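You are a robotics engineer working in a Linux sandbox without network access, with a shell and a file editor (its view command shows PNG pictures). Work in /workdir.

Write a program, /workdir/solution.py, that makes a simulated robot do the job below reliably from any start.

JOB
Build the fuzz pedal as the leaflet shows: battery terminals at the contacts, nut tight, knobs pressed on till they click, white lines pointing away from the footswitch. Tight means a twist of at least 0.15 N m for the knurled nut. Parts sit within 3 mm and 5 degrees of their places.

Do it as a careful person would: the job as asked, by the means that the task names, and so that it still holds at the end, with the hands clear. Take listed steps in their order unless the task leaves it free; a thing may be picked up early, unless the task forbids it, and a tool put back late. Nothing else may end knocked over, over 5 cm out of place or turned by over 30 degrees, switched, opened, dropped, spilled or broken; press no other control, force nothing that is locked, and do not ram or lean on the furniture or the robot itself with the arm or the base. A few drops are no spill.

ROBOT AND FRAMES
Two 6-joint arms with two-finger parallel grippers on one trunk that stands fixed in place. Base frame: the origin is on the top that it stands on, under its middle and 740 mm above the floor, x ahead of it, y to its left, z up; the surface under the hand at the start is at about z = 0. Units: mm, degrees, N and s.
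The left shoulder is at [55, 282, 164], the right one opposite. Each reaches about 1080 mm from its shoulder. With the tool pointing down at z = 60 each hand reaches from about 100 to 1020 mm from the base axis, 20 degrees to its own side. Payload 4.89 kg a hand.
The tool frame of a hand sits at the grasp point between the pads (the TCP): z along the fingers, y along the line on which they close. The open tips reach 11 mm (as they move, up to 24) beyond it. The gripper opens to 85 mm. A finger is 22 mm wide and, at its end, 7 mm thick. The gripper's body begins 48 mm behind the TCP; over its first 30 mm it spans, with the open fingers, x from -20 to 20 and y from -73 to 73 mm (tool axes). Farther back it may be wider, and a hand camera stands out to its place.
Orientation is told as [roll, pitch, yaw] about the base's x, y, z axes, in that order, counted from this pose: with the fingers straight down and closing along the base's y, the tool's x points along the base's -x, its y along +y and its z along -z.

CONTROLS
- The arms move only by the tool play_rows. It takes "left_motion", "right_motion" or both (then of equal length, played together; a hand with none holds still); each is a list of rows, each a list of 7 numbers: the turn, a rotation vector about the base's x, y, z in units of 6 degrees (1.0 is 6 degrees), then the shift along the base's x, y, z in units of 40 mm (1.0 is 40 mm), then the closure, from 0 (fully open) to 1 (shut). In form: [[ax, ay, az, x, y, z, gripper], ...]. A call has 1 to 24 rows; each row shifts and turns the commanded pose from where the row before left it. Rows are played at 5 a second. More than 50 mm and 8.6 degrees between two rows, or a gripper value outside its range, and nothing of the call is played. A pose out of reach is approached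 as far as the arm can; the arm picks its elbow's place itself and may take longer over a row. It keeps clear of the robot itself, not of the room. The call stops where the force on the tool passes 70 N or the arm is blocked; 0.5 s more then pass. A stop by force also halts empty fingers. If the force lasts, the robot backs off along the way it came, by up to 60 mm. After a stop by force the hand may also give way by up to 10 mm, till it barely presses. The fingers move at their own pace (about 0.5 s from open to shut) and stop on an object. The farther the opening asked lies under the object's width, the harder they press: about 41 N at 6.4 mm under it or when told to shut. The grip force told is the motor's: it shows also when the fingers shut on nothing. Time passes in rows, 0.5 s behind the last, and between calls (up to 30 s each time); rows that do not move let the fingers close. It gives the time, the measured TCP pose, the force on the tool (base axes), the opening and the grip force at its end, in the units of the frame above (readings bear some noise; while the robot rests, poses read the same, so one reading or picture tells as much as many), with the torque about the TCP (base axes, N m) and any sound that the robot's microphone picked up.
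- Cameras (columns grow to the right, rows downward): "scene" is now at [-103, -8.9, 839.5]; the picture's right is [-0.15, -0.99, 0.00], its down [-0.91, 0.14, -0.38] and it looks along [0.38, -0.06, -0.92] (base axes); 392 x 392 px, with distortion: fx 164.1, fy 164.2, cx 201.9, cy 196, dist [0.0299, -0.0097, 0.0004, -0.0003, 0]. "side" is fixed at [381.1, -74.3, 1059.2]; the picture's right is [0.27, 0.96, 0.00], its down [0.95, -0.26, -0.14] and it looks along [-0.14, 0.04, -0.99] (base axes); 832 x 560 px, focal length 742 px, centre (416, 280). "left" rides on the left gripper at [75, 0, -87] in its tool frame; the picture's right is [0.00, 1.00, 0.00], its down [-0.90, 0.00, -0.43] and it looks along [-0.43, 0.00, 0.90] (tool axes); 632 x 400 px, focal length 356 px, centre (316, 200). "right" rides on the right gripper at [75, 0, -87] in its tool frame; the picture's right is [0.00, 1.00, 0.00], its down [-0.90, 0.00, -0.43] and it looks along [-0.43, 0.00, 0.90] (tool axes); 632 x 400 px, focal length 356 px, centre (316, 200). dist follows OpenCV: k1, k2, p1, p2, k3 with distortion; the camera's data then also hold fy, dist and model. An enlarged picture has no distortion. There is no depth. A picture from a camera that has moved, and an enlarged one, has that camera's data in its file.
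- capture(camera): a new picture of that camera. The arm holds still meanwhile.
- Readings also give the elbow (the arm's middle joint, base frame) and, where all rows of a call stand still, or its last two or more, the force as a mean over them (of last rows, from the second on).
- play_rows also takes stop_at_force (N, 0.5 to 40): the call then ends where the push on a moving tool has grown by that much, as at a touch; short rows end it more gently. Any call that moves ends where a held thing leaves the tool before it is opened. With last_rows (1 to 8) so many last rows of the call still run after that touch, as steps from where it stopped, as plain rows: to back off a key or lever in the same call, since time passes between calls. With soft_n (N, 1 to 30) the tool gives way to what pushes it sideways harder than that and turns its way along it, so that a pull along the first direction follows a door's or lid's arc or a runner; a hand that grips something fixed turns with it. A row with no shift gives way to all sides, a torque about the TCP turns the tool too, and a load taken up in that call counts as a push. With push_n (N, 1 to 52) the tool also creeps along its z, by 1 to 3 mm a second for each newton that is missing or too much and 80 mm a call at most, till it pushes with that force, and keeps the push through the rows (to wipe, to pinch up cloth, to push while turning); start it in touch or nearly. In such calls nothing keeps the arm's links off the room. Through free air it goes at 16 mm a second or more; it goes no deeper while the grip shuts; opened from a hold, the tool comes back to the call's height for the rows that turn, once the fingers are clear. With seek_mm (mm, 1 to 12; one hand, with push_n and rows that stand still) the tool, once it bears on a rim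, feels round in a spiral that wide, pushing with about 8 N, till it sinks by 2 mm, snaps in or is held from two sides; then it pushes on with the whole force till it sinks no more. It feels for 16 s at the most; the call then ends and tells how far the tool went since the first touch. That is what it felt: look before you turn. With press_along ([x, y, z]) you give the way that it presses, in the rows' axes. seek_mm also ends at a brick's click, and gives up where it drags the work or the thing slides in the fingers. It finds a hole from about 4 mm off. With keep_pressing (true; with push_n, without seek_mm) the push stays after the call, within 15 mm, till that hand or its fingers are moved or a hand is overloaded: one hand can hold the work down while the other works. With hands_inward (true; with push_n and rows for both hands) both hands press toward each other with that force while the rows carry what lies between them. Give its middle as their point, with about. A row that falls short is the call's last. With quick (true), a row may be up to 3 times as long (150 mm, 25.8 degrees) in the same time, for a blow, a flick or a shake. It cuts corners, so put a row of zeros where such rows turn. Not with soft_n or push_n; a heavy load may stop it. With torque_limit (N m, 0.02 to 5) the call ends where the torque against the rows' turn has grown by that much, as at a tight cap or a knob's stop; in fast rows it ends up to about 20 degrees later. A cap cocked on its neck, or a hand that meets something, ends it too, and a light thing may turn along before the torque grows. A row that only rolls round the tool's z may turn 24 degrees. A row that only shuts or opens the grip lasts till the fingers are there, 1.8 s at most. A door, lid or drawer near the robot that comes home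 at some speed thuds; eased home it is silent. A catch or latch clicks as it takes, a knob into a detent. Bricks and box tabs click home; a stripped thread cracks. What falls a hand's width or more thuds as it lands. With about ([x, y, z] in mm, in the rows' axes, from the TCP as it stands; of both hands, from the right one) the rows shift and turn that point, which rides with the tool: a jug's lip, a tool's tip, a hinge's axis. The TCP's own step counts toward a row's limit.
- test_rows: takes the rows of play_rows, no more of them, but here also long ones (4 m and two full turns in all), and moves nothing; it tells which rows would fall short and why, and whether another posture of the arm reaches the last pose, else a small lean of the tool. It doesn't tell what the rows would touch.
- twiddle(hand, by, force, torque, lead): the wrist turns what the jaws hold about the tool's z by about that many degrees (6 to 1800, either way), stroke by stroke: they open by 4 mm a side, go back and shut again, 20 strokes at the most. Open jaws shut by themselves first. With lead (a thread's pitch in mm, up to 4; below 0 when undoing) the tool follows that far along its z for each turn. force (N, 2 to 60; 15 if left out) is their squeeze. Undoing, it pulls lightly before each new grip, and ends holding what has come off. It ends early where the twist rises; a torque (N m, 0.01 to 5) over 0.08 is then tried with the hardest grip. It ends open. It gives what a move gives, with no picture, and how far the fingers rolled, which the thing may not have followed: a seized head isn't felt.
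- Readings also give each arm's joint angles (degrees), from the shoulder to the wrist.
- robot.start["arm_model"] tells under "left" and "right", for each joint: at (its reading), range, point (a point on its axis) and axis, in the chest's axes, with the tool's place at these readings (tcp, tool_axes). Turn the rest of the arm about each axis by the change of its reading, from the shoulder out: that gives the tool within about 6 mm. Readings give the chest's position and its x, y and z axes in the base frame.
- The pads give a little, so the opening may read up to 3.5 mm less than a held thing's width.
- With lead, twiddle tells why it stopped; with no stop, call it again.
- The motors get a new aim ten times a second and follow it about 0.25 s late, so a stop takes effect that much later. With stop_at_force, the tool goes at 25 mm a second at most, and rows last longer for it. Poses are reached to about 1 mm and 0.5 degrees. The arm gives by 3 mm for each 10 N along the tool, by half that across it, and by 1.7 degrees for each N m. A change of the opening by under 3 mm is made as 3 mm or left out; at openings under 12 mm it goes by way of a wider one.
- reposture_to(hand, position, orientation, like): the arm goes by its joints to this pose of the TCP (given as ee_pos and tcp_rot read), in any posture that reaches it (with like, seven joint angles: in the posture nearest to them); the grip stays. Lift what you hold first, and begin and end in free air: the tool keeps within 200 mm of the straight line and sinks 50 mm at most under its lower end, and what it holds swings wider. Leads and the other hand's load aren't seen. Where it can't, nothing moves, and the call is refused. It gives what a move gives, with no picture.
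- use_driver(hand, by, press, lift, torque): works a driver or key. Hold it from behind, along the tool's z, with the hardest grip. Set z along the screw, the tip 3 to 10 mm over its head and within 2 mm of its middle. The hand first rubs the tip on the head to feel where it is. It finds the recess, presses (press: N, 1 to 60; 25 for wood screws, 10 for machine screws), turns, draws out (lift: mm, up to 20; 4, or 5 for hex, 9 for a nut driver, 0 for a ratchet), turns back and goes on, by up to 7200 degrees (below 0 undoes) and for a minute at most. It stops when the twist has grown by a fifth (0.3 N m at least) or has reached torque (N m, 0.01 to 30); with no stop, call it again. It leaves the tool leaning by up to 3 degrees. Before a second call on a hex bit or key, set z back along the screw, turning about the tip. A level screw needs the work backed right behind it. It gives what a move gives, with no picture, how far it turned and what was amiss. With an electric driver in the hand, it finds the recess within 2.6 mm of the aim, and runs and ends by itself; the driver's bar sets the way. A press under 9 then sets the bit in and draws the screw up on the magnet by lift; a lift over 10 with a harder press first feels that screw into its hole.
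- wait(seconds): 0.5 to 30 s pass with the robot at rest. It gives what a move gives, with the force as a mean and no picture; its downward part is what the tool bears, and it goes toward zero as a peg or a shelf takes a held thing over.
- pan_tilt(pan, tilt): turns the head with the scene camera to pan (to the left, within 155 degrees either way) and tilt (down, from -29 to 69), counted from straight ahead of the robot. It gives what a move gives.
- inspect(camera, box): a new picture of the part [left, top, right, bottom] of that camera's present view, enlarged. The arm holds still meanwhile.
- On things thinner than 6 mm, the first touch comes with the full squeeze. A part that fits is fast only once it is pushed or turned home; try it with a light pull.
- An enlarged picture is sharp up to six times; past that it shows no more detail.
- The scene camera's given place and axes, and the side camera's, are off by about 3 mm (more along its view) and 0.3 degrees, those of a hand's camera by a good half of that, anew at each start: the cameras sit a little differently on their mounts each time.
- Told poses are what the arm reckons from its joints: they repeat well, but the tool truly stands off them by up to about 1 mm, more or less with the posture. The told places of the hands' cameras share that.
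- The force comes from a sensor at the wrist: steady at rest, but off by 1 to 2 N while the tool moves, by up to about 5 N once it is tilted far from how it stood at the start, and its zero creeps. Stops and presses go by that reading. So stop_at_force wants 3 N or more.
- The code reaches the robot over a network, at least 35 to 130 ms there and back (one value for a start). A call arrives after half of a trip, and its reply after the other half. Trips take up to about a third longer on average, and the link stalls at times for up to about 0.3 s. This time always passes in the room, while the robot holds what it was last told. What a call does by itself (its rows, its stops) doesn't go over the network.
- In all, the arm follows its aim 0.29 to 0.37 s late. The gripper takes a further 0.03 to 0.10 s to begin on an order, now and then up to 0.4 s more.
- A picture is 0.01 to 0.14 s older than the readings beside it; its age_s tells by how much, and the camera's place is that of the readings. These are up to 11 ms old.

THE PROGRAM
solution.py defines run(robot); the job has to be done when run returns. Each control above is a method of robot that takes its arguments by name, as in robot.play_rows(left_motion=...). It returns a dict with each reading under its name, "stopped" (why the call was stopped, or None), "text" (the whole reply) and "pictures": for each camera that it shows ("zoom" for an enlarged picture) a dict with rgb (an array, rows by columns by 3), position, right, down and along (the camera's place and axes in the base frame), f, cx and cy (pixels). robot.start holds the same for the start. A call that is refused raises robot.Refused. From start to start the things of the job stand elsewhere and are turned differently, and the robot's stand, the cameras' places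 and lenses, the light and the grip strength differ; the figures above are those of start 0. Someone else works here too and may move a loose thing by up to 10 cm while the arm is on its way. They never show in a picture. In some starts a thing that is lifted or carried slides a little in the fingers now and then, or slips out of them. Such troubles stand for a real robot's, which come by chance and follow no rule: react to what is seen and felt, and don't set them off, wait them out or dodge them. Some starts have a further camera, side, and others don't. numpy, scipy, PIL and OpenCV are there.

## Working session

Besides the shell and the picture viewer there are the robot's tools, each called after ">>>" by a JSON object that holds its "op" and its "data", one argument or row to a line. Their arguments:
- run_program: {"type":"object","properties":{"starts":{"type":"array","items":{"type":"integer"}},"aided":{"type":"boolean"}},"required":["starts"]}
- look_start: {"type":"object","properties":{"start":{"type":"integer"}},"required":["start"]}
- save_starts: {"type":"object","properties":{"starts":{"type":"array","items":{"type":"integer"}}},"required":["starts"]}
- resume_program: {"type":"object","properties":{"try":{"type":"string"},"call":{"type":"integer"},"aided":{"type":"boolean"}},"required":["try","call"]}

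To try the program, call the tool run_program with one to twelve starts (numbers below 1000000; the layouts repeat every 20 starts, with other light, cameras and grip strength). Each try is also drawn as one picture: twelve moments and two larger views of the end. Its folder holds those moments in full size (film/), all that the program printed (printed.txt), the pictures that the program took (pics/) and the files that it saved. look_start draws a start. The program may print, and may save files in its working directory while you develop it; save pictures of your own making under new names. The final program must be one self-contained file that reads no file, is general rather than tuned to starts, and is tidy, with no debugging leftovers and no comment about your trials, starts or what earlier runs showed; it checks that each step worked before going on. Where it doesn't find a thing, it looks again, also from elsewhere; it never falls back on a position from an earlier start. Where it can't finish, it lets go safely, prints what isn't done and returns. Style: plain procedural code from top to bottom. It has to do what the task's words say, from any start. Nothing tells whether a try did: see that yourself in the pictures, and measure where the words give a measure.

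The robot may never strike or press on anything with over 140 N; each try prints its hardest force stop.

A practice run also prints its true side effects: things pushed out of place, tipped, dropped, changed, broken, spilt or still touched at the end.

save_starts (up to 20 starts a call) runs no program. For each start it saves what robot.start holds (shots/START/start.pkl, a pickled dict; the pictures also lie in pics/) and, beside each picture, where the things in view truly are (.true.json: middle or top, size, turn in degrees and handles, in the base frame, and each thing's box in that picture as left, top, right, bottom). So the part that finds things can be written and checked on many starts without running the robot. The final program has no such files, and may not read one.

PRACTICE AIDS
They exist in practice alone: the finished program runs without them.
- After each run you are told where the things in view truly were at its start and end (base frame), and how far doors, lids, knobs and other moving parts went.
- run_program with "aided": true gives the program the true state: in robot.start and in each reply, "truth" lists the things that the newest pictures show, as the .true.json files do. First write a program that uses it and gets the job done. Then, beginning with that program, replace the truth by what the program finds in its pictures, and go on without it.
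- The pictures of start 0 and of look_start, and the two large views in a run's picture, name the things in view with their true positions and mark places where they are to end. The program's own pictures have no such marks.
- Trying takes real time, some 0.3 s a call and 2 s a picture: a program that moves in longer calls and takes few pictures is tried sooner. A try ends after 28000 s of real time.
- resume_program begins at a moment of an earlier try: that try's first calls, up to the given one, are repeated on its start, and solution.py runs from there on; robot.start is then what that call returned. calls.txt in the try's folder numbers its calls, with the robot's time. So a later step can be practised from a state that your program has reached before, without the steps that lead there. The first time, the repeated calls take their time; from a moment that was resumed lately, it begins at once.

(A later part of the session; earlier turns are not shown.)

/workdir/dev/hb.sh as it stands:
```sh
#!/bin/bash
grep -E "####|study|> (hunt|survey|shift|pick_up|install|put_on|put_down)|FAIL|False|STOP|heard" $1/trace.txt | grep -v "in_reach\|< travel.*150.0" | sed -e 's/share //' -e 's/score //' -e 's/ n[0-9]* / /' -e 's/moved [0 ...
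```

```bash
cd /workdir && ls && dev/hb.sh runs/043_start77 | tail -80; wc -l src/*.py
```

```text
__pycache__
build.sh
dev
pics
runs
shots
solution.py
src
src_v1
src_v2
src_v3
src_v4
src_v5
src_v6
start0
190 > hunt battery [6] t=210
228 study battery [ 234. -105. 12.] 0.73 (240.8 -90.6 1.6|162.2 t5.4) v068 v073 cpu 13 err [ 0.7 -0.4 1.3] 0.2 tt0
228 > pick_up left battery (0.0 1.8 27.1|-90.0 t0.0) 26.5 46.5 t=247
240 > put_on left (0.0 19.0 5.6|0.0 t0.0) t=280
242 . l 24 (231.2 -96.9 109.2|51.5 t4.8) F [0.1, 0.2, -0.5] Tz 0.0 w 0.0 26.6 STOP row 5 (left hand): the held thing left the tool; the
242 < travel left (180.4 -137.0 135.0|-93.1 t0.2) = False
242 < see_pedal left (143.5 -89.6 33.8|-93.1 t0.2) = False
242 < put_on = False
244 > hunt battery [6] t=284
282 study battery [ 279. -129. 18.] 0.72 (286.7 -114.0 0.0|152.5 t0.0) v083 v088 cpu 12 err [ 0.1 -1.1 -0.2] -0.5 tt0
282 > pick_up left battery (0.0 1.8 27.1|90.0 t0.0) 26.5 38.5 t=321
293 > put_on left (0.0 19.0 5.6|0.0 t0.0) t=347
304 . l 13 stop=4 (143.6 -89.4 33.1|86.1 t0.1) F [-0.7, 0.3, 0.4] Tz 0.01 w 26.5 33.6 STOP row 13 (left hand): the force on the tool ch
309 #### jolt ('sits', 0) (141.4 -109.8 -0.0|-4.1 t0.0) (165.1 -81.7 -0.0|0.6 t0.0)
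312 exam chassis 0.16 0.12 (159.1 -78.5 -0.0|5.8 t0.0) FAIL v096 err [17.1 31.5 -0. ] 9.8 tt0
312 > survey left t=368
341 > install board (0.0 21.0 24.6|0.0 t0.0) t=388
341 > pick_up left board (7.5 2.0 35.5|153.4 t0.0) 39.5 59.5 t=388
352 #### jolt ('put_on', 1) (141.6 -109.4 -0.0|-4.3 t0.0) (193.3 -102.9 -0.0|-8.8 t0.0)
352 > put_on left (0.0 21.0 24.6|0.0 t0.0) t=402
354 . l 24 (355.4 72.5 114.5|-65.9 t0.1) F [-0.2, 0.0, -0.3] Tz 0.0 w 0.0 27.0 STOP row 10 (left hand): the held thing left the tool; t
354 < travel left (172.9 -88.4 135.0|144.6 t0.1) = False
354 < see_pedal left (204.0 -81.0 61.2|144.6 t0.1) = False
354 < put_on = False
356 > hunt board [6] t=408
390 study board [387. 93. 6.] 0.68 (387.5 95.1 1.5|168.8 t0.1) v121 v125 cpu 32 err [0.5 0.1 1.1] -0.2 tt0
390 > pick_up left board (0.0 17.0 35.5|-90.0 t0.0) 36 56 t=436
401 > put_on left (0.0 21.0 24.6|0.0 t0.0) t=478
405 exam chassis 0.15 0.14 (186.4 -107.4 -0.0|-7.8 t0.0) FAIL v129 err [44.4 2.6 -0. ] -3.8 tt0
405 > survey left t=485
433 exam board 0.35 0.35 (137.6 -151.5 94.2|-9.4 t0.8) held FAIL v143 err [-2.2 0.5 -3.2] -9.4 tt4
433 < check_hold left = False
433 < put_on = False
433 > put_down left (390.0 -30.0 0.0|-8.8 t0.0) t=505
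436 . l 12 stop=4 (393.1 -13.5 36.5|-98.8 t0.2) F [-0.1, -0.1, 1.1] Tz 0.01 w 35.6 34.0 STOP row 11 (left hand): the force on the tool 
438 > pick_up left board (0.0 17.0 35.5|90.0 t0.0) 36 56 t=513
449 > put_on left (0.0 21.0 24.6|0.0 t0.0) t=528
459 . l 10 stop=4 (144.1 -72.0 61.3|85.7 t0.2) F [-0.7, -0.4, 0.9] Tz 0.01 w 35.9 33.6 STOP row 10 (left hand): the force on the tool c
468 #### jolt ('install', 2) (141.5 -109.1 0.0|-4.1 t0.0) (180.1 -26.5 0.0|1.9 t0.0)
468 > install shell (0.0 0.0 5.6|0.0 t0.0) t=546
468 > pick_up left shell (0.0 0.0 31.0|-90.0 t0.0) 58 78 t=546
479 > put_on left (0.0 0.0 5.6|0.0 t0.0) t=562
482 exam chassis 0.23 0.11 (171.9 -34.6 0.0|-176.7 t0.0) FAIL v156 err [29.9 75.4 0. ] -172.7 tt0
482 > survey left t=566
484 . l 11 (332.1 -216.8 297.3|-18.1 t0.1) F [0.1, -0.5, -0.2] Tz 0.0 w 0.0 27.2 STOP row 9 (left hand): the held thing left the tool; 
484 < travel left (350.0 -260.0 340.0|0.0 t0.0) = False
508 < see_pedal left (180.0 -27.3 37.6|-87.9 t0.1) = False
508 < put_on = False
510 > hunt shell [6] t=589
548 study shell [ 288. -333. 36.] 0.85 (288.5 -343.5 33.0|-133.6 t180.0) v175 v180 cpu 10 err [ 0.5 -0.5 0.5] 9.4 tt180
548 > shift_part shell -4.019664774223134 t=627
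548 > pick_up left shell (0.0 3.8 9.2|90.0 t25.0) 58.000000000000114 78.00000000000011 t=627
559 > put_down left (240.0 -90.0 64.8|36.2 t80.0) t=652
562 . l 12 stop=4 (232.9 -81.3 67.2|-53.7 t54.9) F [-2.7, 0.7, 2.4] Tz -0.28 w 58.0 33.6 STOP row 12 (left hand): the force on the tool
564 > shift_part shell -4.019664774223134 t=661
564 > pick_up left shell (-0.0 46.7 22.0|90.0 t52.0) 58.00000000000004 78.00000000000004 t=661
568 < pick_up = False
568 > shift_part shell -4.019664774223134 t=666
568 > pick_up left shell (-0.0 46.8 20.3|90.0 t65.0) 58.00000000000007 78.00000000000007 t=666
579 > put_down left (236.6 -85.6 20.5|-143.8 t20.0) t=678
581 . l 14 (240.2 -91.1 177.7|-53.6 t7.2) F [-0.7, -0.9, -0.2] Tz 0.03 w 0.0 27.9 STOP row 5 (left hand): the held thing left the tool;
581 < travel left (258.7 -116.3 72.2|-53.6 t45.1) = False
583 > hunt shell [6] t=682
621 study shell [ 201. -102. 36.] 0.79 (194.0 -101.6 60.7|-77.9 t146.5) v194 v199 cpu 21 err [ 0.1 -0.6 -0. ] -0.9 tt146
621 > shift_part shell -4.019664774223134 t=720
621 > pick_up left shell (-0.0 5.5 9.3|-90.0 t38.0) 58.00000000000003 78.00000000000003 t=720
632 > put_down left (210.0 0.0 64.8|102.5 t80.0) t=754
635 . l 12 stop=4 (199.3 -2.2 70.7|-167.3 t42.2) F [-2.8, -1.2, 1.6] Tz -0.16 w 58.0 33.8 STOP row 11 (left hand): the force on the too
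637 > shift_part shell -4.019664774223134 t=762
637 > pick_up left shell (-0.0 46.8 20.3|90.0 t65.0) 58.00000000000004 78.00000000000004 t=762
642 exam shell 0.27 0.16 (209.2 1.0 60.0|-76.2 t90.0) FAIL v203 err [-12.9 -8. 0. ] -7.2 tt90
642 < pick_up = False
642 > hunt shell [6] t=771
680 study shell [198. 9. 66.] 0.11 (234.7 29.4 57.8|130.1 t61.6) v210 v215 cpu 18 err [14.3 23.2 5.7] -160.9 tt90
680 #### missing shell [([206.0, 5.0, 60.0], -69.0, 90)]
680 > survey left t=808
727 > hunt shell [14] t=862
789 study shell [195. 6. 60.] 0.12 (175.2 -13.8 93.3|109.8 t147.3) v248 v253 cpu 16 err [-22.7 -15. 19.4] 178.8 tt90
789 #### missing shell [([206.0, 5.0, 60.0], -69.0, 90)]
789 < install = False
  140 src/p1_geom.py
  279 src/p2_motion.py
  227 src/p3_fit.py
  419 src/p4_find.py
  539 src/p5_task.py
 1604 total
```

```bash
cd /workdir && cat src/p5_task.py
```

```text
# ---------------------------------------------------------------------------------------------
# Picking up and putting down
# ---------------------------------------------------------------------------------------------

# The ways to take each part: the tool's pose in the part's frame, the part's width there, and how much worse that way is.
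GRIPS = {
    "battery": [(tool_pose((0, 1.8, 27.1), yaw), 26.5, 0) for yaw in (90, -90)]
               + [(tool_pose((0, 0, 31.5), yaw), 51, 9) for yaw in (0, 180)],
    "board": [(tool_pose((0, 17, 35.5), yaw), 36, 0) for yaw in (90, -90)]
             + [(tool_pose((7.5 * s, 2, 35.5), yaw - 26.57 * s), 39.5, 3) for s in (-1, 1) for yaw in (0, 180)],
    "shell": [(tool_pose((0, y, 31), yaw), 58, abs(y) / 4) for y in (0, -20, 20) for yaw in (90, -90)],
    "nut": [(tool_pose((0, 0, 25.6), yaw), 23.5, 0) for yaw in range(0, 360, 20)],
    "knob": [(tool_pose((0, 0, 30.2), yaw), 17, 0) for yaw in range(0, 360, 15)],
}
HOVER = 70.0
SMALL = ("nut", "knob")


def backed(tool, distance):
    return tool @ frame((0, 0, -distance))


def room_at(hand, part, tool, width):
    """The room for the arm and for the fingers on the way to this pose at the part."""
    return room(hand, [tool, backed(tool, 25), backed(tool, HOVER)], width, without=part)


def plans(part, goals, grips):
    """The ways to bring the part to one of these poses, the best first: goal, hand, grip, the part's width and the jaws' opening.

    The earlier goals are preferred. A grip counts for less if one like it has been tried on this part before.
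    """
    found = []
    for hand, (grip, width, worse) in product(SIDE, grips):
        pick = part["pose"] @ grip
        tried = sum(max(0.25, 1 - gap(grip, other)[1] / 90) for by, other in part["tried"] if by == hand)
        tips = apply(pick, grid(1, 1, np.diag([11, width / 2 + 7, 0])[:2]) + tip_reach(width) * UP)
        if tried > 3.5 or tips[:, 2].min() < 0.5 or width > OPEN - 6:
            continue
        for slack in (20, 12, 6):
            arm_pick, bench_pick = room_at(hand, part, pick, width + slack)
            if arm_pick < -30 or (arm_pick >= 0 and bench_pick > 3):
                break
        for rank, goal in enumerate(goals if arm_pick >= 0 and bench_pick > -3 else []):
            place = goal @ grip
            arm_place, bench_place = room_at(hand, part, place, width + 6) if tilt_of(place @ DOWN) < 56 else (-1, -1)
            if arm_place >= 0 and bench_place >= 0:
                roll = max(abs(posture(hand, tool)["roll"]) for tool in (pick, place))
                lean = sum(tilt_of(tool @ DOWN) ** 2 for tool in (pick, place))
                merit = (min(arm_pick, arm_place, 30) / 3 + 2 * min(bench_pick, 4) + min(bench_place, 4) + slack / 4 - worse
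                         - rank / 4 - 5 * tried - max(roll - 100, 0) / 20 - lean / 500 - 6 * (hand != state["hand"]))
                found.append((merit, goal, hand, grip, width, width + slack))
                break
    return [plan[1:] for plan in sorted(found, key=lambda plan: -plan[0])]


def holds(hand):
    return reading(hand, "width") > 8


def let_go(hand, opening):
    """Opens the jaws. The part that they held then counts as missing."""
    if state["held"]:
        state["held"].update(in_hand=None, left_at=measured(hand)[:2, 3])
        state["held"] = None
    set_width(hand, opening)


def pick_up(hand, part, grip, width, opening):
    """Takes the part, looking again on the way down, and measures how it sits in the hand."""
    planned = part["pose"]
    part["tried"].append((hand, grip))
    set_width(hand, opening)
    if not travel(hand, backed(planned @ grip, HOVER), then=[planned @ grip]) or not still_there(hand, part):
        return False
    if np.any(np.greater(gap(planned, part["pose"]), (6, 12))):
        return False
    aimed = part["pose"]
    if move(hand, backed(aimed @ grip, 45)) and move(hand, backed(aimed @ grip, 30), 5, stop_at_force=6):
        if not move(hand, aimed @ grip, 3, stop_at_force=6):
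            move(hand, backed(state["aim"][hand], 1))
    if gap(state["aim"][hand], aimed @ grip)[0] < 5 and still_there(hand, part) and gap(aimed, part["pose"])[0] < 2.5:
        set_width(hand, 0)
        part["left_at"] = aimed[:2, 3]
        if abs(reading(hand, "width") - width) < 4.5:
            pose = examine(hand, part, [part["pose"]], leeway_of(part), grid(3, 1, LEVEL))
            if pose is not None:
                part["pose"], part["in_hand"], state["held"] = None, inv(measured(hand)) @ pose, part
                move(hand, raised(state["aim"][hand], 12), 4)
                return True
        set_width(hand, opening)
    move(hand, backed(state["aim"][hand], HOVER))
    return False


def leeway_aloft(part):
    """How a held or mounted part may sit otherwise than thought. One picture tells no more than a small one's height."""
    return (0.1, 0.1, 3, 0.1, 0.1, 4) if part["name"] in SMALL else (1, 1, 3, 2, 2, 3)


def check_hold(hand):
    """Whether the part is still in the hand. If it has slid in the fingers, its pose there is corrected."""
    part, tool = state["held"], measured(hand)
    if not holds(hand):
        return False
    if part["name"] in SMALL:
        poses = [tool @ part["in_hand"] @ frame(yaw=yaw) for yaw in TURNS[part["name"]]]
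    else:
        poses = [tool @ frame(part["in_hand"][:3, 3], turn=(0, lean, 0)) @ frame(turn=turn_of(part["in_hand"]))
                 for lean in (0, -4, 4, -8, 8)]
    pose = examine(hand, part, poses, leeway_aloft(part), grid(8, 1, [tool[:3, 2]]))
    if pose is not None and np.any(np.greater(gap(tool @ part["in_hand"], pose), (1.2, 1.5))):
        part["in_hand"] = inv(tool) @ pose
    return pose is not None


def push_down(hand, force, poses, **options):
    """Presses with that force through the poses, then eases off. It gives the readings under the push."""
    play(hand, poses, give=10, push_n=force, press_along=[0, 0, -1], **options)
    pressed = state["reading"]
    state["aim"][hand] = raised(measured(hand), -0.4 * max(reading(hand, "contact_force")[2], 0))
    play(hand, [raised(measured(hand), 0.3)], give=10)
    return pressed


def approach(hand, goal):
    """Goes gently to the goal, and tells whether the tool came near it before it touched anything."""
    move(hand, goal, 3, stop_at_force=4)
    return gap(state["aim"][hand], goal)[0] < 6


def rise(hand, height):
    """Lifts the tool off what it has touched."""
    move(hand, raised(state["aim"][hand], height), give=10)
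    state["aim"][hand] = measured(hand)


def space_around(spots, without=None):
    """How far each of these places on the bench is from the nearest thing."""
    return cKDTree(np.vstack([things(without), state["leaflets"].data[::7]])[:, :2]).query(spots[:, :2])[0]


def free_spots():
    """Places on the bench that both hands reach, those with most room around them first."""
    spots = grid(90, 30, LEVEL) + (300, 0, 0)
    return spots[np.argsort(-space_around(spots))][:4]


def set_down(hand, depth):
    """Lowers the held part by that much at most, till it stands on something, and lets go of it.

    If it is not in the hand any more, or is let go leaning, it counts as missing.
    """
    part = state["held"]
    if holds(hand):
        move(hand, raised(state["aim"][hand], -depth), 2, stop_at_force=4, give=10)
    pose = measured(hand) @ part["in_hand"]
    if holds(hand) and np.all(np.less(gap(pose, levelled(part, pose)), (6, 13))):
        part["pose"] = levelled(part, pose)
    let_go(hand, min(max(reading(hand, "width") + 16, 30), OPEN))
    rise(hand, HOVER)


def put_down(hand, goal):
    """Sets the held part down on the bench at that pose."""
    tool = goal @ inv(state["held"]["in_hand"])
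    if travel(hand, raised(tool, 16), then=[tool]):
        set_down(hand, 22)


def put_aside(hand):
    """Frees the hand by setting its part down: at a free spot and level if that can be done, and else where it is."""
    part = state["held"]
    for level, spot, turn in product((True, False), free_spots(), (0, 60, -60)):
        if state["held"] and holds(hand):
            pose = measured(hand) @ part["in_hand"]
            put_down(hand, frame(spot, turn) @ resting(part, turn_of(levelled(part, pose) if level else pose)))
    if state["held"]:
        set_down(hand, state["aim"][hand][2, 3] - 20)


def leaning(grips):
    """The grips, also with the tool leaning about its fingertips, so shifted that their lower corner holds the part as low."""
    found = []
    for (grip, width, worse), lean in product(grips, (0, -13, 13, -25, 25, -38, 38)):
        tips, sine = frame((0, 0, tip_reach(width))), np.sin(np.radians(lean))
        found.append((grip @ tips @ frame((10 * sine, 0, -11 * abs(sine)), turn=(0, lean, 0)) @ inv(tips), width, worse))
    return found


def righting(part):
    """For a part that has fallen over: the grips across it, and how it may lie once it is turned up about their line.

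    It is turned far enough to fall the rest of the way. One that lies upside down comes to lie on its side,
    and if it is round, the line is taken that leaves the fingers most room.
    """
    if part["name"] in SMALL and tilt_of(part["pose"]) > 135:
        part["pose"] = max((part["pose"] @ frame(yaw=yaw) for yaw in range(0, 180, 15)),
                           key=lambda pose: cdist(apply(pose, [(0, -22, 0), (0, 22, 0)]), things(part)).min())
    pose = levelled(part, part["pose"])
    axis, turns = (np.cross(pose[:3, 2], UP), [70]) if tilt_of(pose) < 135 else (pose[:3, int(size_of(part) < 60)], [80, -80])
    points = apply(pose, part["skin"])
    width, yaw = np.ptp(points @ axis), np.degrees(np.arctan2(-axis[0], axis[1]))
    place = (*middle_of(part, pose)[:2], max(2, points[:, 2].max() - 35) + tip_reach(width))
    grips = [(inv(pose) @ tool_pose(place, yaw + half), width, half / 30) for half in (0, 180)]
    return grips, [resting(part, turn_of(frame(turn=turn * axis) @ pose)) for turn in turns]


def shift_part(part, yaw):
    """Brings a part to a free spot, turned as near to that yaw as a hand can.

    One that has fallen over is turned up on the way if that can be done, and stays where it lies if there is room.
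    """
    grips, spots, choices = GRIPS[part["name"]], list(free_spots()), [[frame(yaw=yaw)]]
    if toppled(part["pose"]):
        grips, lies = righting(part)
        choices = [lies, [resting(part, turn_of(levelled(part, part["pose"])))]]
        here = middle_of(part, part["pose"]) * (1, 1, 0)
        spots = [here] * int(space_around(here[None], part)[0] > 45) + spots
    shallow = [(backed(grip, 0.3 * np.ptp(part["skin"][:, 2])), width, worse + 6) for grip, width, worse in grips]
    for lies in choices:
        goals = [frame(spot, turn) @ lie for turn in (0, 45, -45, 90, -90, 135, -135, 180) for spot in spots for lie in lies]
        for goal, hand, *grip in plans(part, goals, leaning(grips + shallow))[:1]:
            if work_with(hand) and pick_up(hand, part, *grip):
                put_down(hand, goal)
                put_aside(hand)
                part["tried"].clear()
            return


# ---------------------------------------------------------------------------------------------
# The pedal
# ---------------------------------------------------------------------------------------------

STEPS = [("battery", frame((0, 19, 5.6))), ("board", frame((0, 21, 24.6))), ("shell", frame((0, 0, 5.6))),
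         ("nut", frame((0, SWITCH_Y, 38.6))), *[("knob", frame((x, y + 21, 41.3))) for x, y in POTS]]

# How far above its seat a part is still clear of the pedal, and how far above it comes to rest before it is fastened.
HEIGHTS = {"battery": (14, 0), "board": (10, 0), "shell": (57, 0), "nut": (24, 5.3), "knob": (17, 0.8)}
NUT_GAP, NUT_PUSH = 18.0, 53.0


def mount(part, seat):
    """Counts the part as a piece of the pedal on that seat, or as missing if seat is None."""
    part["pose"], part["seat"] = None, seat
    solids, patch = SHAPES["chassis"], PATCHES["chassis"]
    for name in ("battery", "board", "shell", "nut", "knob"):
        for piece in state["parts"]:
            if piece["name"] == name and piece["seat"] is not None:
                if name == "shell":
                    solids = [s for s in solids if s["mid"][2] + s["half"][2] > 39]
                if name in ("board", "shell"):
                    patch = (*piece["patch"][:2], apply(piece["seat"], piece["patch"][2]))
                solids = solids + shifted(piece["solids"], piece["seat"][:3, 3])
    state["pedal"].update(solids=solids, skin=skin(solids), patch=patch)


def see_pedal(hand, tool):
    """Measures the pedal's pose with the hand turned as given, after finding it again if it has been moved."""
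    for _ in range(3):
        there = locate("chassis") and travel(hand, vantage(hand, state["pedal"], tool))
        if state["pedal"]["pose"] is None or (state["held"] and not holds(hand)):
            break
        if there and still_there(hand, state["pedal"]):
            return True
    return False


def level_lens(hand, tool):
    """Once for each hand, corrects the height of its camera, which the fingers tell poorly, by the pedal's size in a picture."""
    pedal = state["pedal"]
    if hand not in state["height_known"] and travel(hand, vantage(hand, pedal, tool)) and still_there(hand, pedal):
        pose = examine(hand, pedal, [pedal["pose"]], (3, 3, 3, 0.02, 0.02, 3))
        if pose is not None:
            state["lens"][hand] = raised(state["lens"][hand], pose[2, 3])
            state["height_known"].add(hand)
    return pedal["pose"] is not None


def confirm_pedal(hand):
    """Whether the pedal is seen in its place from close by. Its pose is refined if so."""
    pedal = state["pedal"]
    pose = examine(hand, pedal, [pedal["pose"]], (0.3, 0.3, 0.02, 0.02, 0.02, 0.3), grid(2, 1, LEVEL))
    pedal["pose"] = pedal["pose"] if pose is None else pose
    return pose is not None


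def put_on(hand, seat):
    """Lowers the held part onto its seat and lets go of it there. If it catches on the way, it is eased in with a soft hand.

    A nut that slides past the start of its thread is upside down.
    """
    part, pedal = state["held"], state["pedal"]
    clear, rest = HEIGHTS[part["name"]]

    def seated_tool(miss=(0, 0)):
        return pedal["pose"] @ seat @ frame((*miss, 0)) @ inv(part["in_hand"])

    for attempt, miss in enumerate(((0, 0), (0, 0), (0.8, 0), (-0.8, 0), (0, 0.8), (0, -0.8))):
        if attempt < 2 and not (see_pedal(hand, seated_tool()) and check_hold(hand)):
            return False
        if not travel(hand, raised(seated_tool(), clear + 6), then=[seated_tool()]) or not check_hold(hand):
            return False
        if not confirm_pedal(hand) and attempt == 0:
            continue
        tool = seated_tool(miss)
        move(hand, raised(tool, clear))
        touched = not move(hand, raised(tool, -4), 1.5, stop_at_force=4, give=10)
        if touched and holds(hand) and 2.5 < measured(hand)[2, 3] - tool[2, 3] - rest < 10:
            push_down(hand, 8, [state["aim"][hand]] * 10, soft_n=1)
        above = measured(hand)[2, 3] - tool[2, 3] - rest
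        if part["name"] == "nut" and holds(hand) and above < -3:
            part["in_hand"] = part["in_hand"] @ frame((0, 0, 9.2), turn=(0, 180, 0))
            rise(hand, clear + 6)
            return False
        if not holds(hand) or (touched and above < (8 if part["name"] in SMALL else 2.5)):
            if holds(hand) and part["name"] not in SMALL:
                push_down(hand, 10, [state["aim"][hand]] * 6)
            let_go(hand, reading(hand, "width") + 8)
            rise(hand, 35)
            set_width(hand, OPEN)
            return True
        rise(hand, tool[2, 3] + clear + 6 - state["aim"][hand][2, 3])
    return False


def sits(hand, part, seat, turn_allowed):
    """Whether the part is seen to sit on that seat. It then counts as a piece of the pedal, and else as loose.

    The height of a small part is not judged here: the touch tells that better than a picture.
    """
    before = state["pedal"]["pose"]
    mount(part, seat)
    found = see_pedal(hand, state["aim"][hand])
    mount(part, None)
    if not found:
        state["pedal"]["pose"] = before
        return False
    place = state["pedal"]["pose"] @ seat
    poses = [place @ frame(yaw=yaw) for yaw in TURNS.get(part["name"], [0])]
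    shifts = grid(3, 1, [UP] if part["name"] in SMALL else np.eye(3))
    part["pose"] = examine(hand, part, poses, leeway_aloft(part), shifts)
    if part["pose"] is None:
        return False
    off = inv(place) @ part["pose"]
    lifted = 0 if part["name"] in SMALL else np.abs(apply(off, part["skin"]) - part["skin"])[:, 2].max()
    if norm(off[:2, 3]) > 2.5 or lifted > 4.5 or abs(yaw_of(off)) > turn_allowed:
        return False
    mount(part, seat)
    return True


def on_nut(seat, yaw, height):
    """The tool's pose with its fingertips on top of the nut, when that stands so high above its seat."""
    return tool_pose(apply(state["pedal"]["pose"] @ seat, (0, 0, height + 9.2 + tip_reach(NUT_GAP))), yaw)


def free_turn(hand, seat):
    """The yaws, in clockwise order, of the widest turn that the hand can make on the nut."""
    arm = posture(hand, on_nut(seat, 0, 0))
    widest, stretch = [], []
    for yaw in np.arange(150, -151, -10) + (arm["heading"] if arm else 0):
        clear = room(hand, [on_nut(seat, yaw, 0), on_nut(seat, yaw, 30)], NUT_GAP)[0] > 2
        stretch = stretch + [yaw] if clear else []
        widest = max(widest, stretch, key=len)
    return widest[:29]


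def over_nut(hand, nut, seat, yaw, height):
    """Measures the pedal anew and brings the fingertips to just above the nut."""
    mount(nut, raised(seat, height))
    rise(hand, 25)
    set_width(hand, NUT_GAP)
    for attempt in range(3):
        if see_pedal(hand, on_nut(seat, yaw, height)) and travel(hand, on_nut(seat, yaw, 22)) and (confirm_pedal(hand) or attempt):
            if move(hand, on_nut(seat, yaw, 18)) and approach(hand, on_nut(seat, yaw, height + 3)):
                return True
    return False


def run_down(hand, nut, seat, yaws):
    """Spins the nut down its thread, stroke by stroke, till it bears on the shell."""
    sweep, height = yaws[0] - yaws[-1], HEIGHTS["nut"][1]
    angles = np.linspace(0, sweep, int(sweep / 14.01) + 2)[1:]
    for stroke in range(int(4000 / sweep)):
        if stroke % 3 == 0 and not over_nut(hand, nut, seat, yaws[0], height):
            return False
        move(hand, on_nut(seat, yaws[0], height + 3))
        start = state["aim"][hand]
        pressed = push_down(hand, 23, [start] * 4 + [start @ frame(yaw=angle) for angle in angles], torque_limit=0.1)
        height = np.clip(pressed[hand + "_ee_pos"][2] - on_nut(seat, 0, 0)[2, 3], 0, HEIGHTS["nut"][1])
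        rise(hand, 4)
        if pressed["stopped"] and height < 1.8:
            return True
    return False


def twist_hard(hand, seat, yaw, inward):
    """One slow stroke under a hard push. It gives the twists that the nut bore, less the friction from that push.

    The arm's own spring makes the push. It would also carry the tool outward, so the tool is drawn inward as much.
    """
    move(hand, on_nut(seat, yaw, 3))
    depth, steady, twists = 12.0, True, []
    for _ in range(2):
        pressed = frame(depth * (0.24 * inward - UP)) @ on_nut(seat, yaw, 0)
        steady = steady and play(hand, glide(hand, state["aim"][hand], pressed, 2) + [pressed] * 2, give=30)
        depth = min(depth * NUT_PUSH / max(reading(hand, "contact_force")[2], 1), 24)
    for angles in np.split(np.arange(2, 50, 2), [12, 16, 20]):
        steady = steady and play(hand, [pressed @ frame(yaw=angle) for angle in angles], give=30)
        twists += [reading(hand, "ft_torque")[2] - 0.003 * reading(hand, "contact_force")[2]] if steady else []
    move(hand, on_nut(seat, yaw_of(measured(hand) @ DOWN), 3), 12, give=10)
    return twists


def tighten(hand, nut, seat):
    """Screws the nut down and tight with the two fingertips pressed on its top, either side of the button.

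    The push holds the pedal still, and lets the fingers twist harder than a grip on the nut's rim would.
    """
    yaws = free_turn(hand, seat)
    if len(yaws) < 6 or not run_down(hand, nut, seat, yaws):
        return False
    inward = np.r_[(60, 420 * SIDE[hand]) - on_nut(seat, 0, 0)[:2, 3], 0]
    inward /= norm(inward)
    yaw = max(yaws[:-5], key=lambda yaw: abs(frame(yaw=yaw - 20)[:3, 0] @ inward))
    good = 0
    for stroke in range(9):
        if stroke % 3 == 0:
            if not over_nut(hand, nut, seat, yaw, 0):
                return False
            set_width(hand, NUT_GAP - 4.2)
        good += max(twist_hard(hand, seat, yaw, inward), default=0) > 0.17
        if good == 2:
            break
    set_width(hand, NUT_GAP)
    rise(hand, 30)
    set_width(hand, OPEN)
    return good > 0


def press_on(hand, knob, seat):
    """Presses the knob down with the shut fingers till it clicks."""
    top = apply(state["pedal"]["pose"] @ seat, (0, 0, 16.5 + tip_reach(0)))
    above, clicks = tool_pose(top + 4 * UP, yaw_of(state["aim"][hand] @ DOWN)), state["clicks"]
    set_width(hand, 0)
    if travel(hand, raised(above, 14)) and approach(hand, above):
        for force in (24, 32, 42):
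            if state["clicks"] == clicks:
                push_down(hand, force, [state["aim"][hand]] * 10)
    rise(hand, 30)
    set_width(hand, OPEN)
    return state["clicks"] > clicks


def bring(name, seat):
    """One try to lay a part of that name on its seat. It gives the part that it went for, and whether that sits there.

    A part that has fallen over is seen to first, and so is one that no hand can bring there straight.
    """
    goal, grips = state["pedal"]["pose"] @ seat, GRIPS[name]
    if all(min(room_at(hand, None, goal @ grip, width + 6)) < 0 for hand in SIDE for grip, width, _ in grips):
        grips = leaning(grips)
    fallen = [part for part in known(name) if toppled(part["pose"])]
    ways = [] if fallen else [(part, plan[1:]) for part in known(name) for plan in plans(part, [goal], grips)[:1]]
    if not ways:
        part = min(fallen or known(name), key=lambda part: len(part["tried"]))
        shift_part(part, yaw_of(goal))
        return part, False
    part, (hand, grip, *jaws) = min(ways, key=lambda way: (way[0]["pose"][2, 3] < 20, way[1][0] != state["hand"],
                                                           gap(way[0]["pose"], goal)[0]))
    if not (work_with(hand) and level_lens(hand, goal @ grip) and pick_up(hand, part, grip, *jaws)):
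        return part, False
    if not put_on(hand, seat):
        put_aside(hand)
        return part, False
    return part, sits(hand, part, raised(seat, HEIGHTS[name][1]), {"nut": 180, "knob": 2.5}.get(name, 4))


def available(name):
    """The parts of that name whose place is known, after a search for any that has been lost."""
    for part in missing():
        if part["name"] == name and part["left_at"] is not None:
            hunt(part, OVERVIEWS)
    if not locate(name):
        hunt(next(part for part in missing() if part["name"] == name), OVERVIEWS + CLOSER_VIEWS)
    return known(name)


def install(name, seat):
    """Brings a part of that name onto its seat and fastens it. A try that fails is followed by a new look and another."""
    for _ in range(15):
        if not available(name) or not locate("chassis") or not locate(name):
            return False
        part, placed_well = bring(name, seat)
        if placed_well:
            fasten = {"nut": tighten, "knob": press_on}.get(name)
            return fasten is None or (fasten(state["hand"], part, seat)
                                      and sits(state["hand"], part, seat, 180 if name == "nut" else 5))
        if part["pose"] is None and part["left_at"] is None:
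            survey(state["hand"])
    return False


def begin(robot):
    """Lifts both hands clear of the leaflets, folds the right one away and surveys the bench with the left."""
    parts = [new_part(name) for name in (*PATCHES, "knob", "knob")]
    state.update(robot=robot, reading=robot.start, optics=robot.start["pictures"], hand="right", held=None, clicks=0,
                 parts=parts, pedal=parts[list(PATCHES).index("chassis")], clutter=np.zeros((0, 3)),
                 leaflets=cKDTree([(2000, 0, 0)]), lens=dict.fromkeys(SIDE, LENS), height_known=set(),
                 width=dict.fromkeys(SIDE, OPEN))
    state["aim"] = {hand: measured(hand) for hand in SIDE}
    for hand, tool in list(state["aim"].items()):
        move(hand, raised(tool, max(0, 345 - tool[2, 3])))
    if not work_with("left"):
        return False
    survey("left")
    return True


def finish(hand):
    """Sets down whatever is still held, and takes the hand up and away."""
    put_aside(hand)
    if not travel(hand, ALOFT):
        rise(hand, max(0, 160 - state["aim"][hand][2, 3]))


def run(robot):
    left_to_do = list(STEPS)
    try:
        if begin(robot):
            while left_to_do and install(*left_to_do[0]):
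                left_to_do.pop(0)
    except robot.Refused as refusal:
        print("The robot refused a call:", refusal)
    finish(state["hand"])
    print("Not done: " + ", ".join(name for name, _ in left_to_do) + "." if left_to_do else "The pedal is built.")
```

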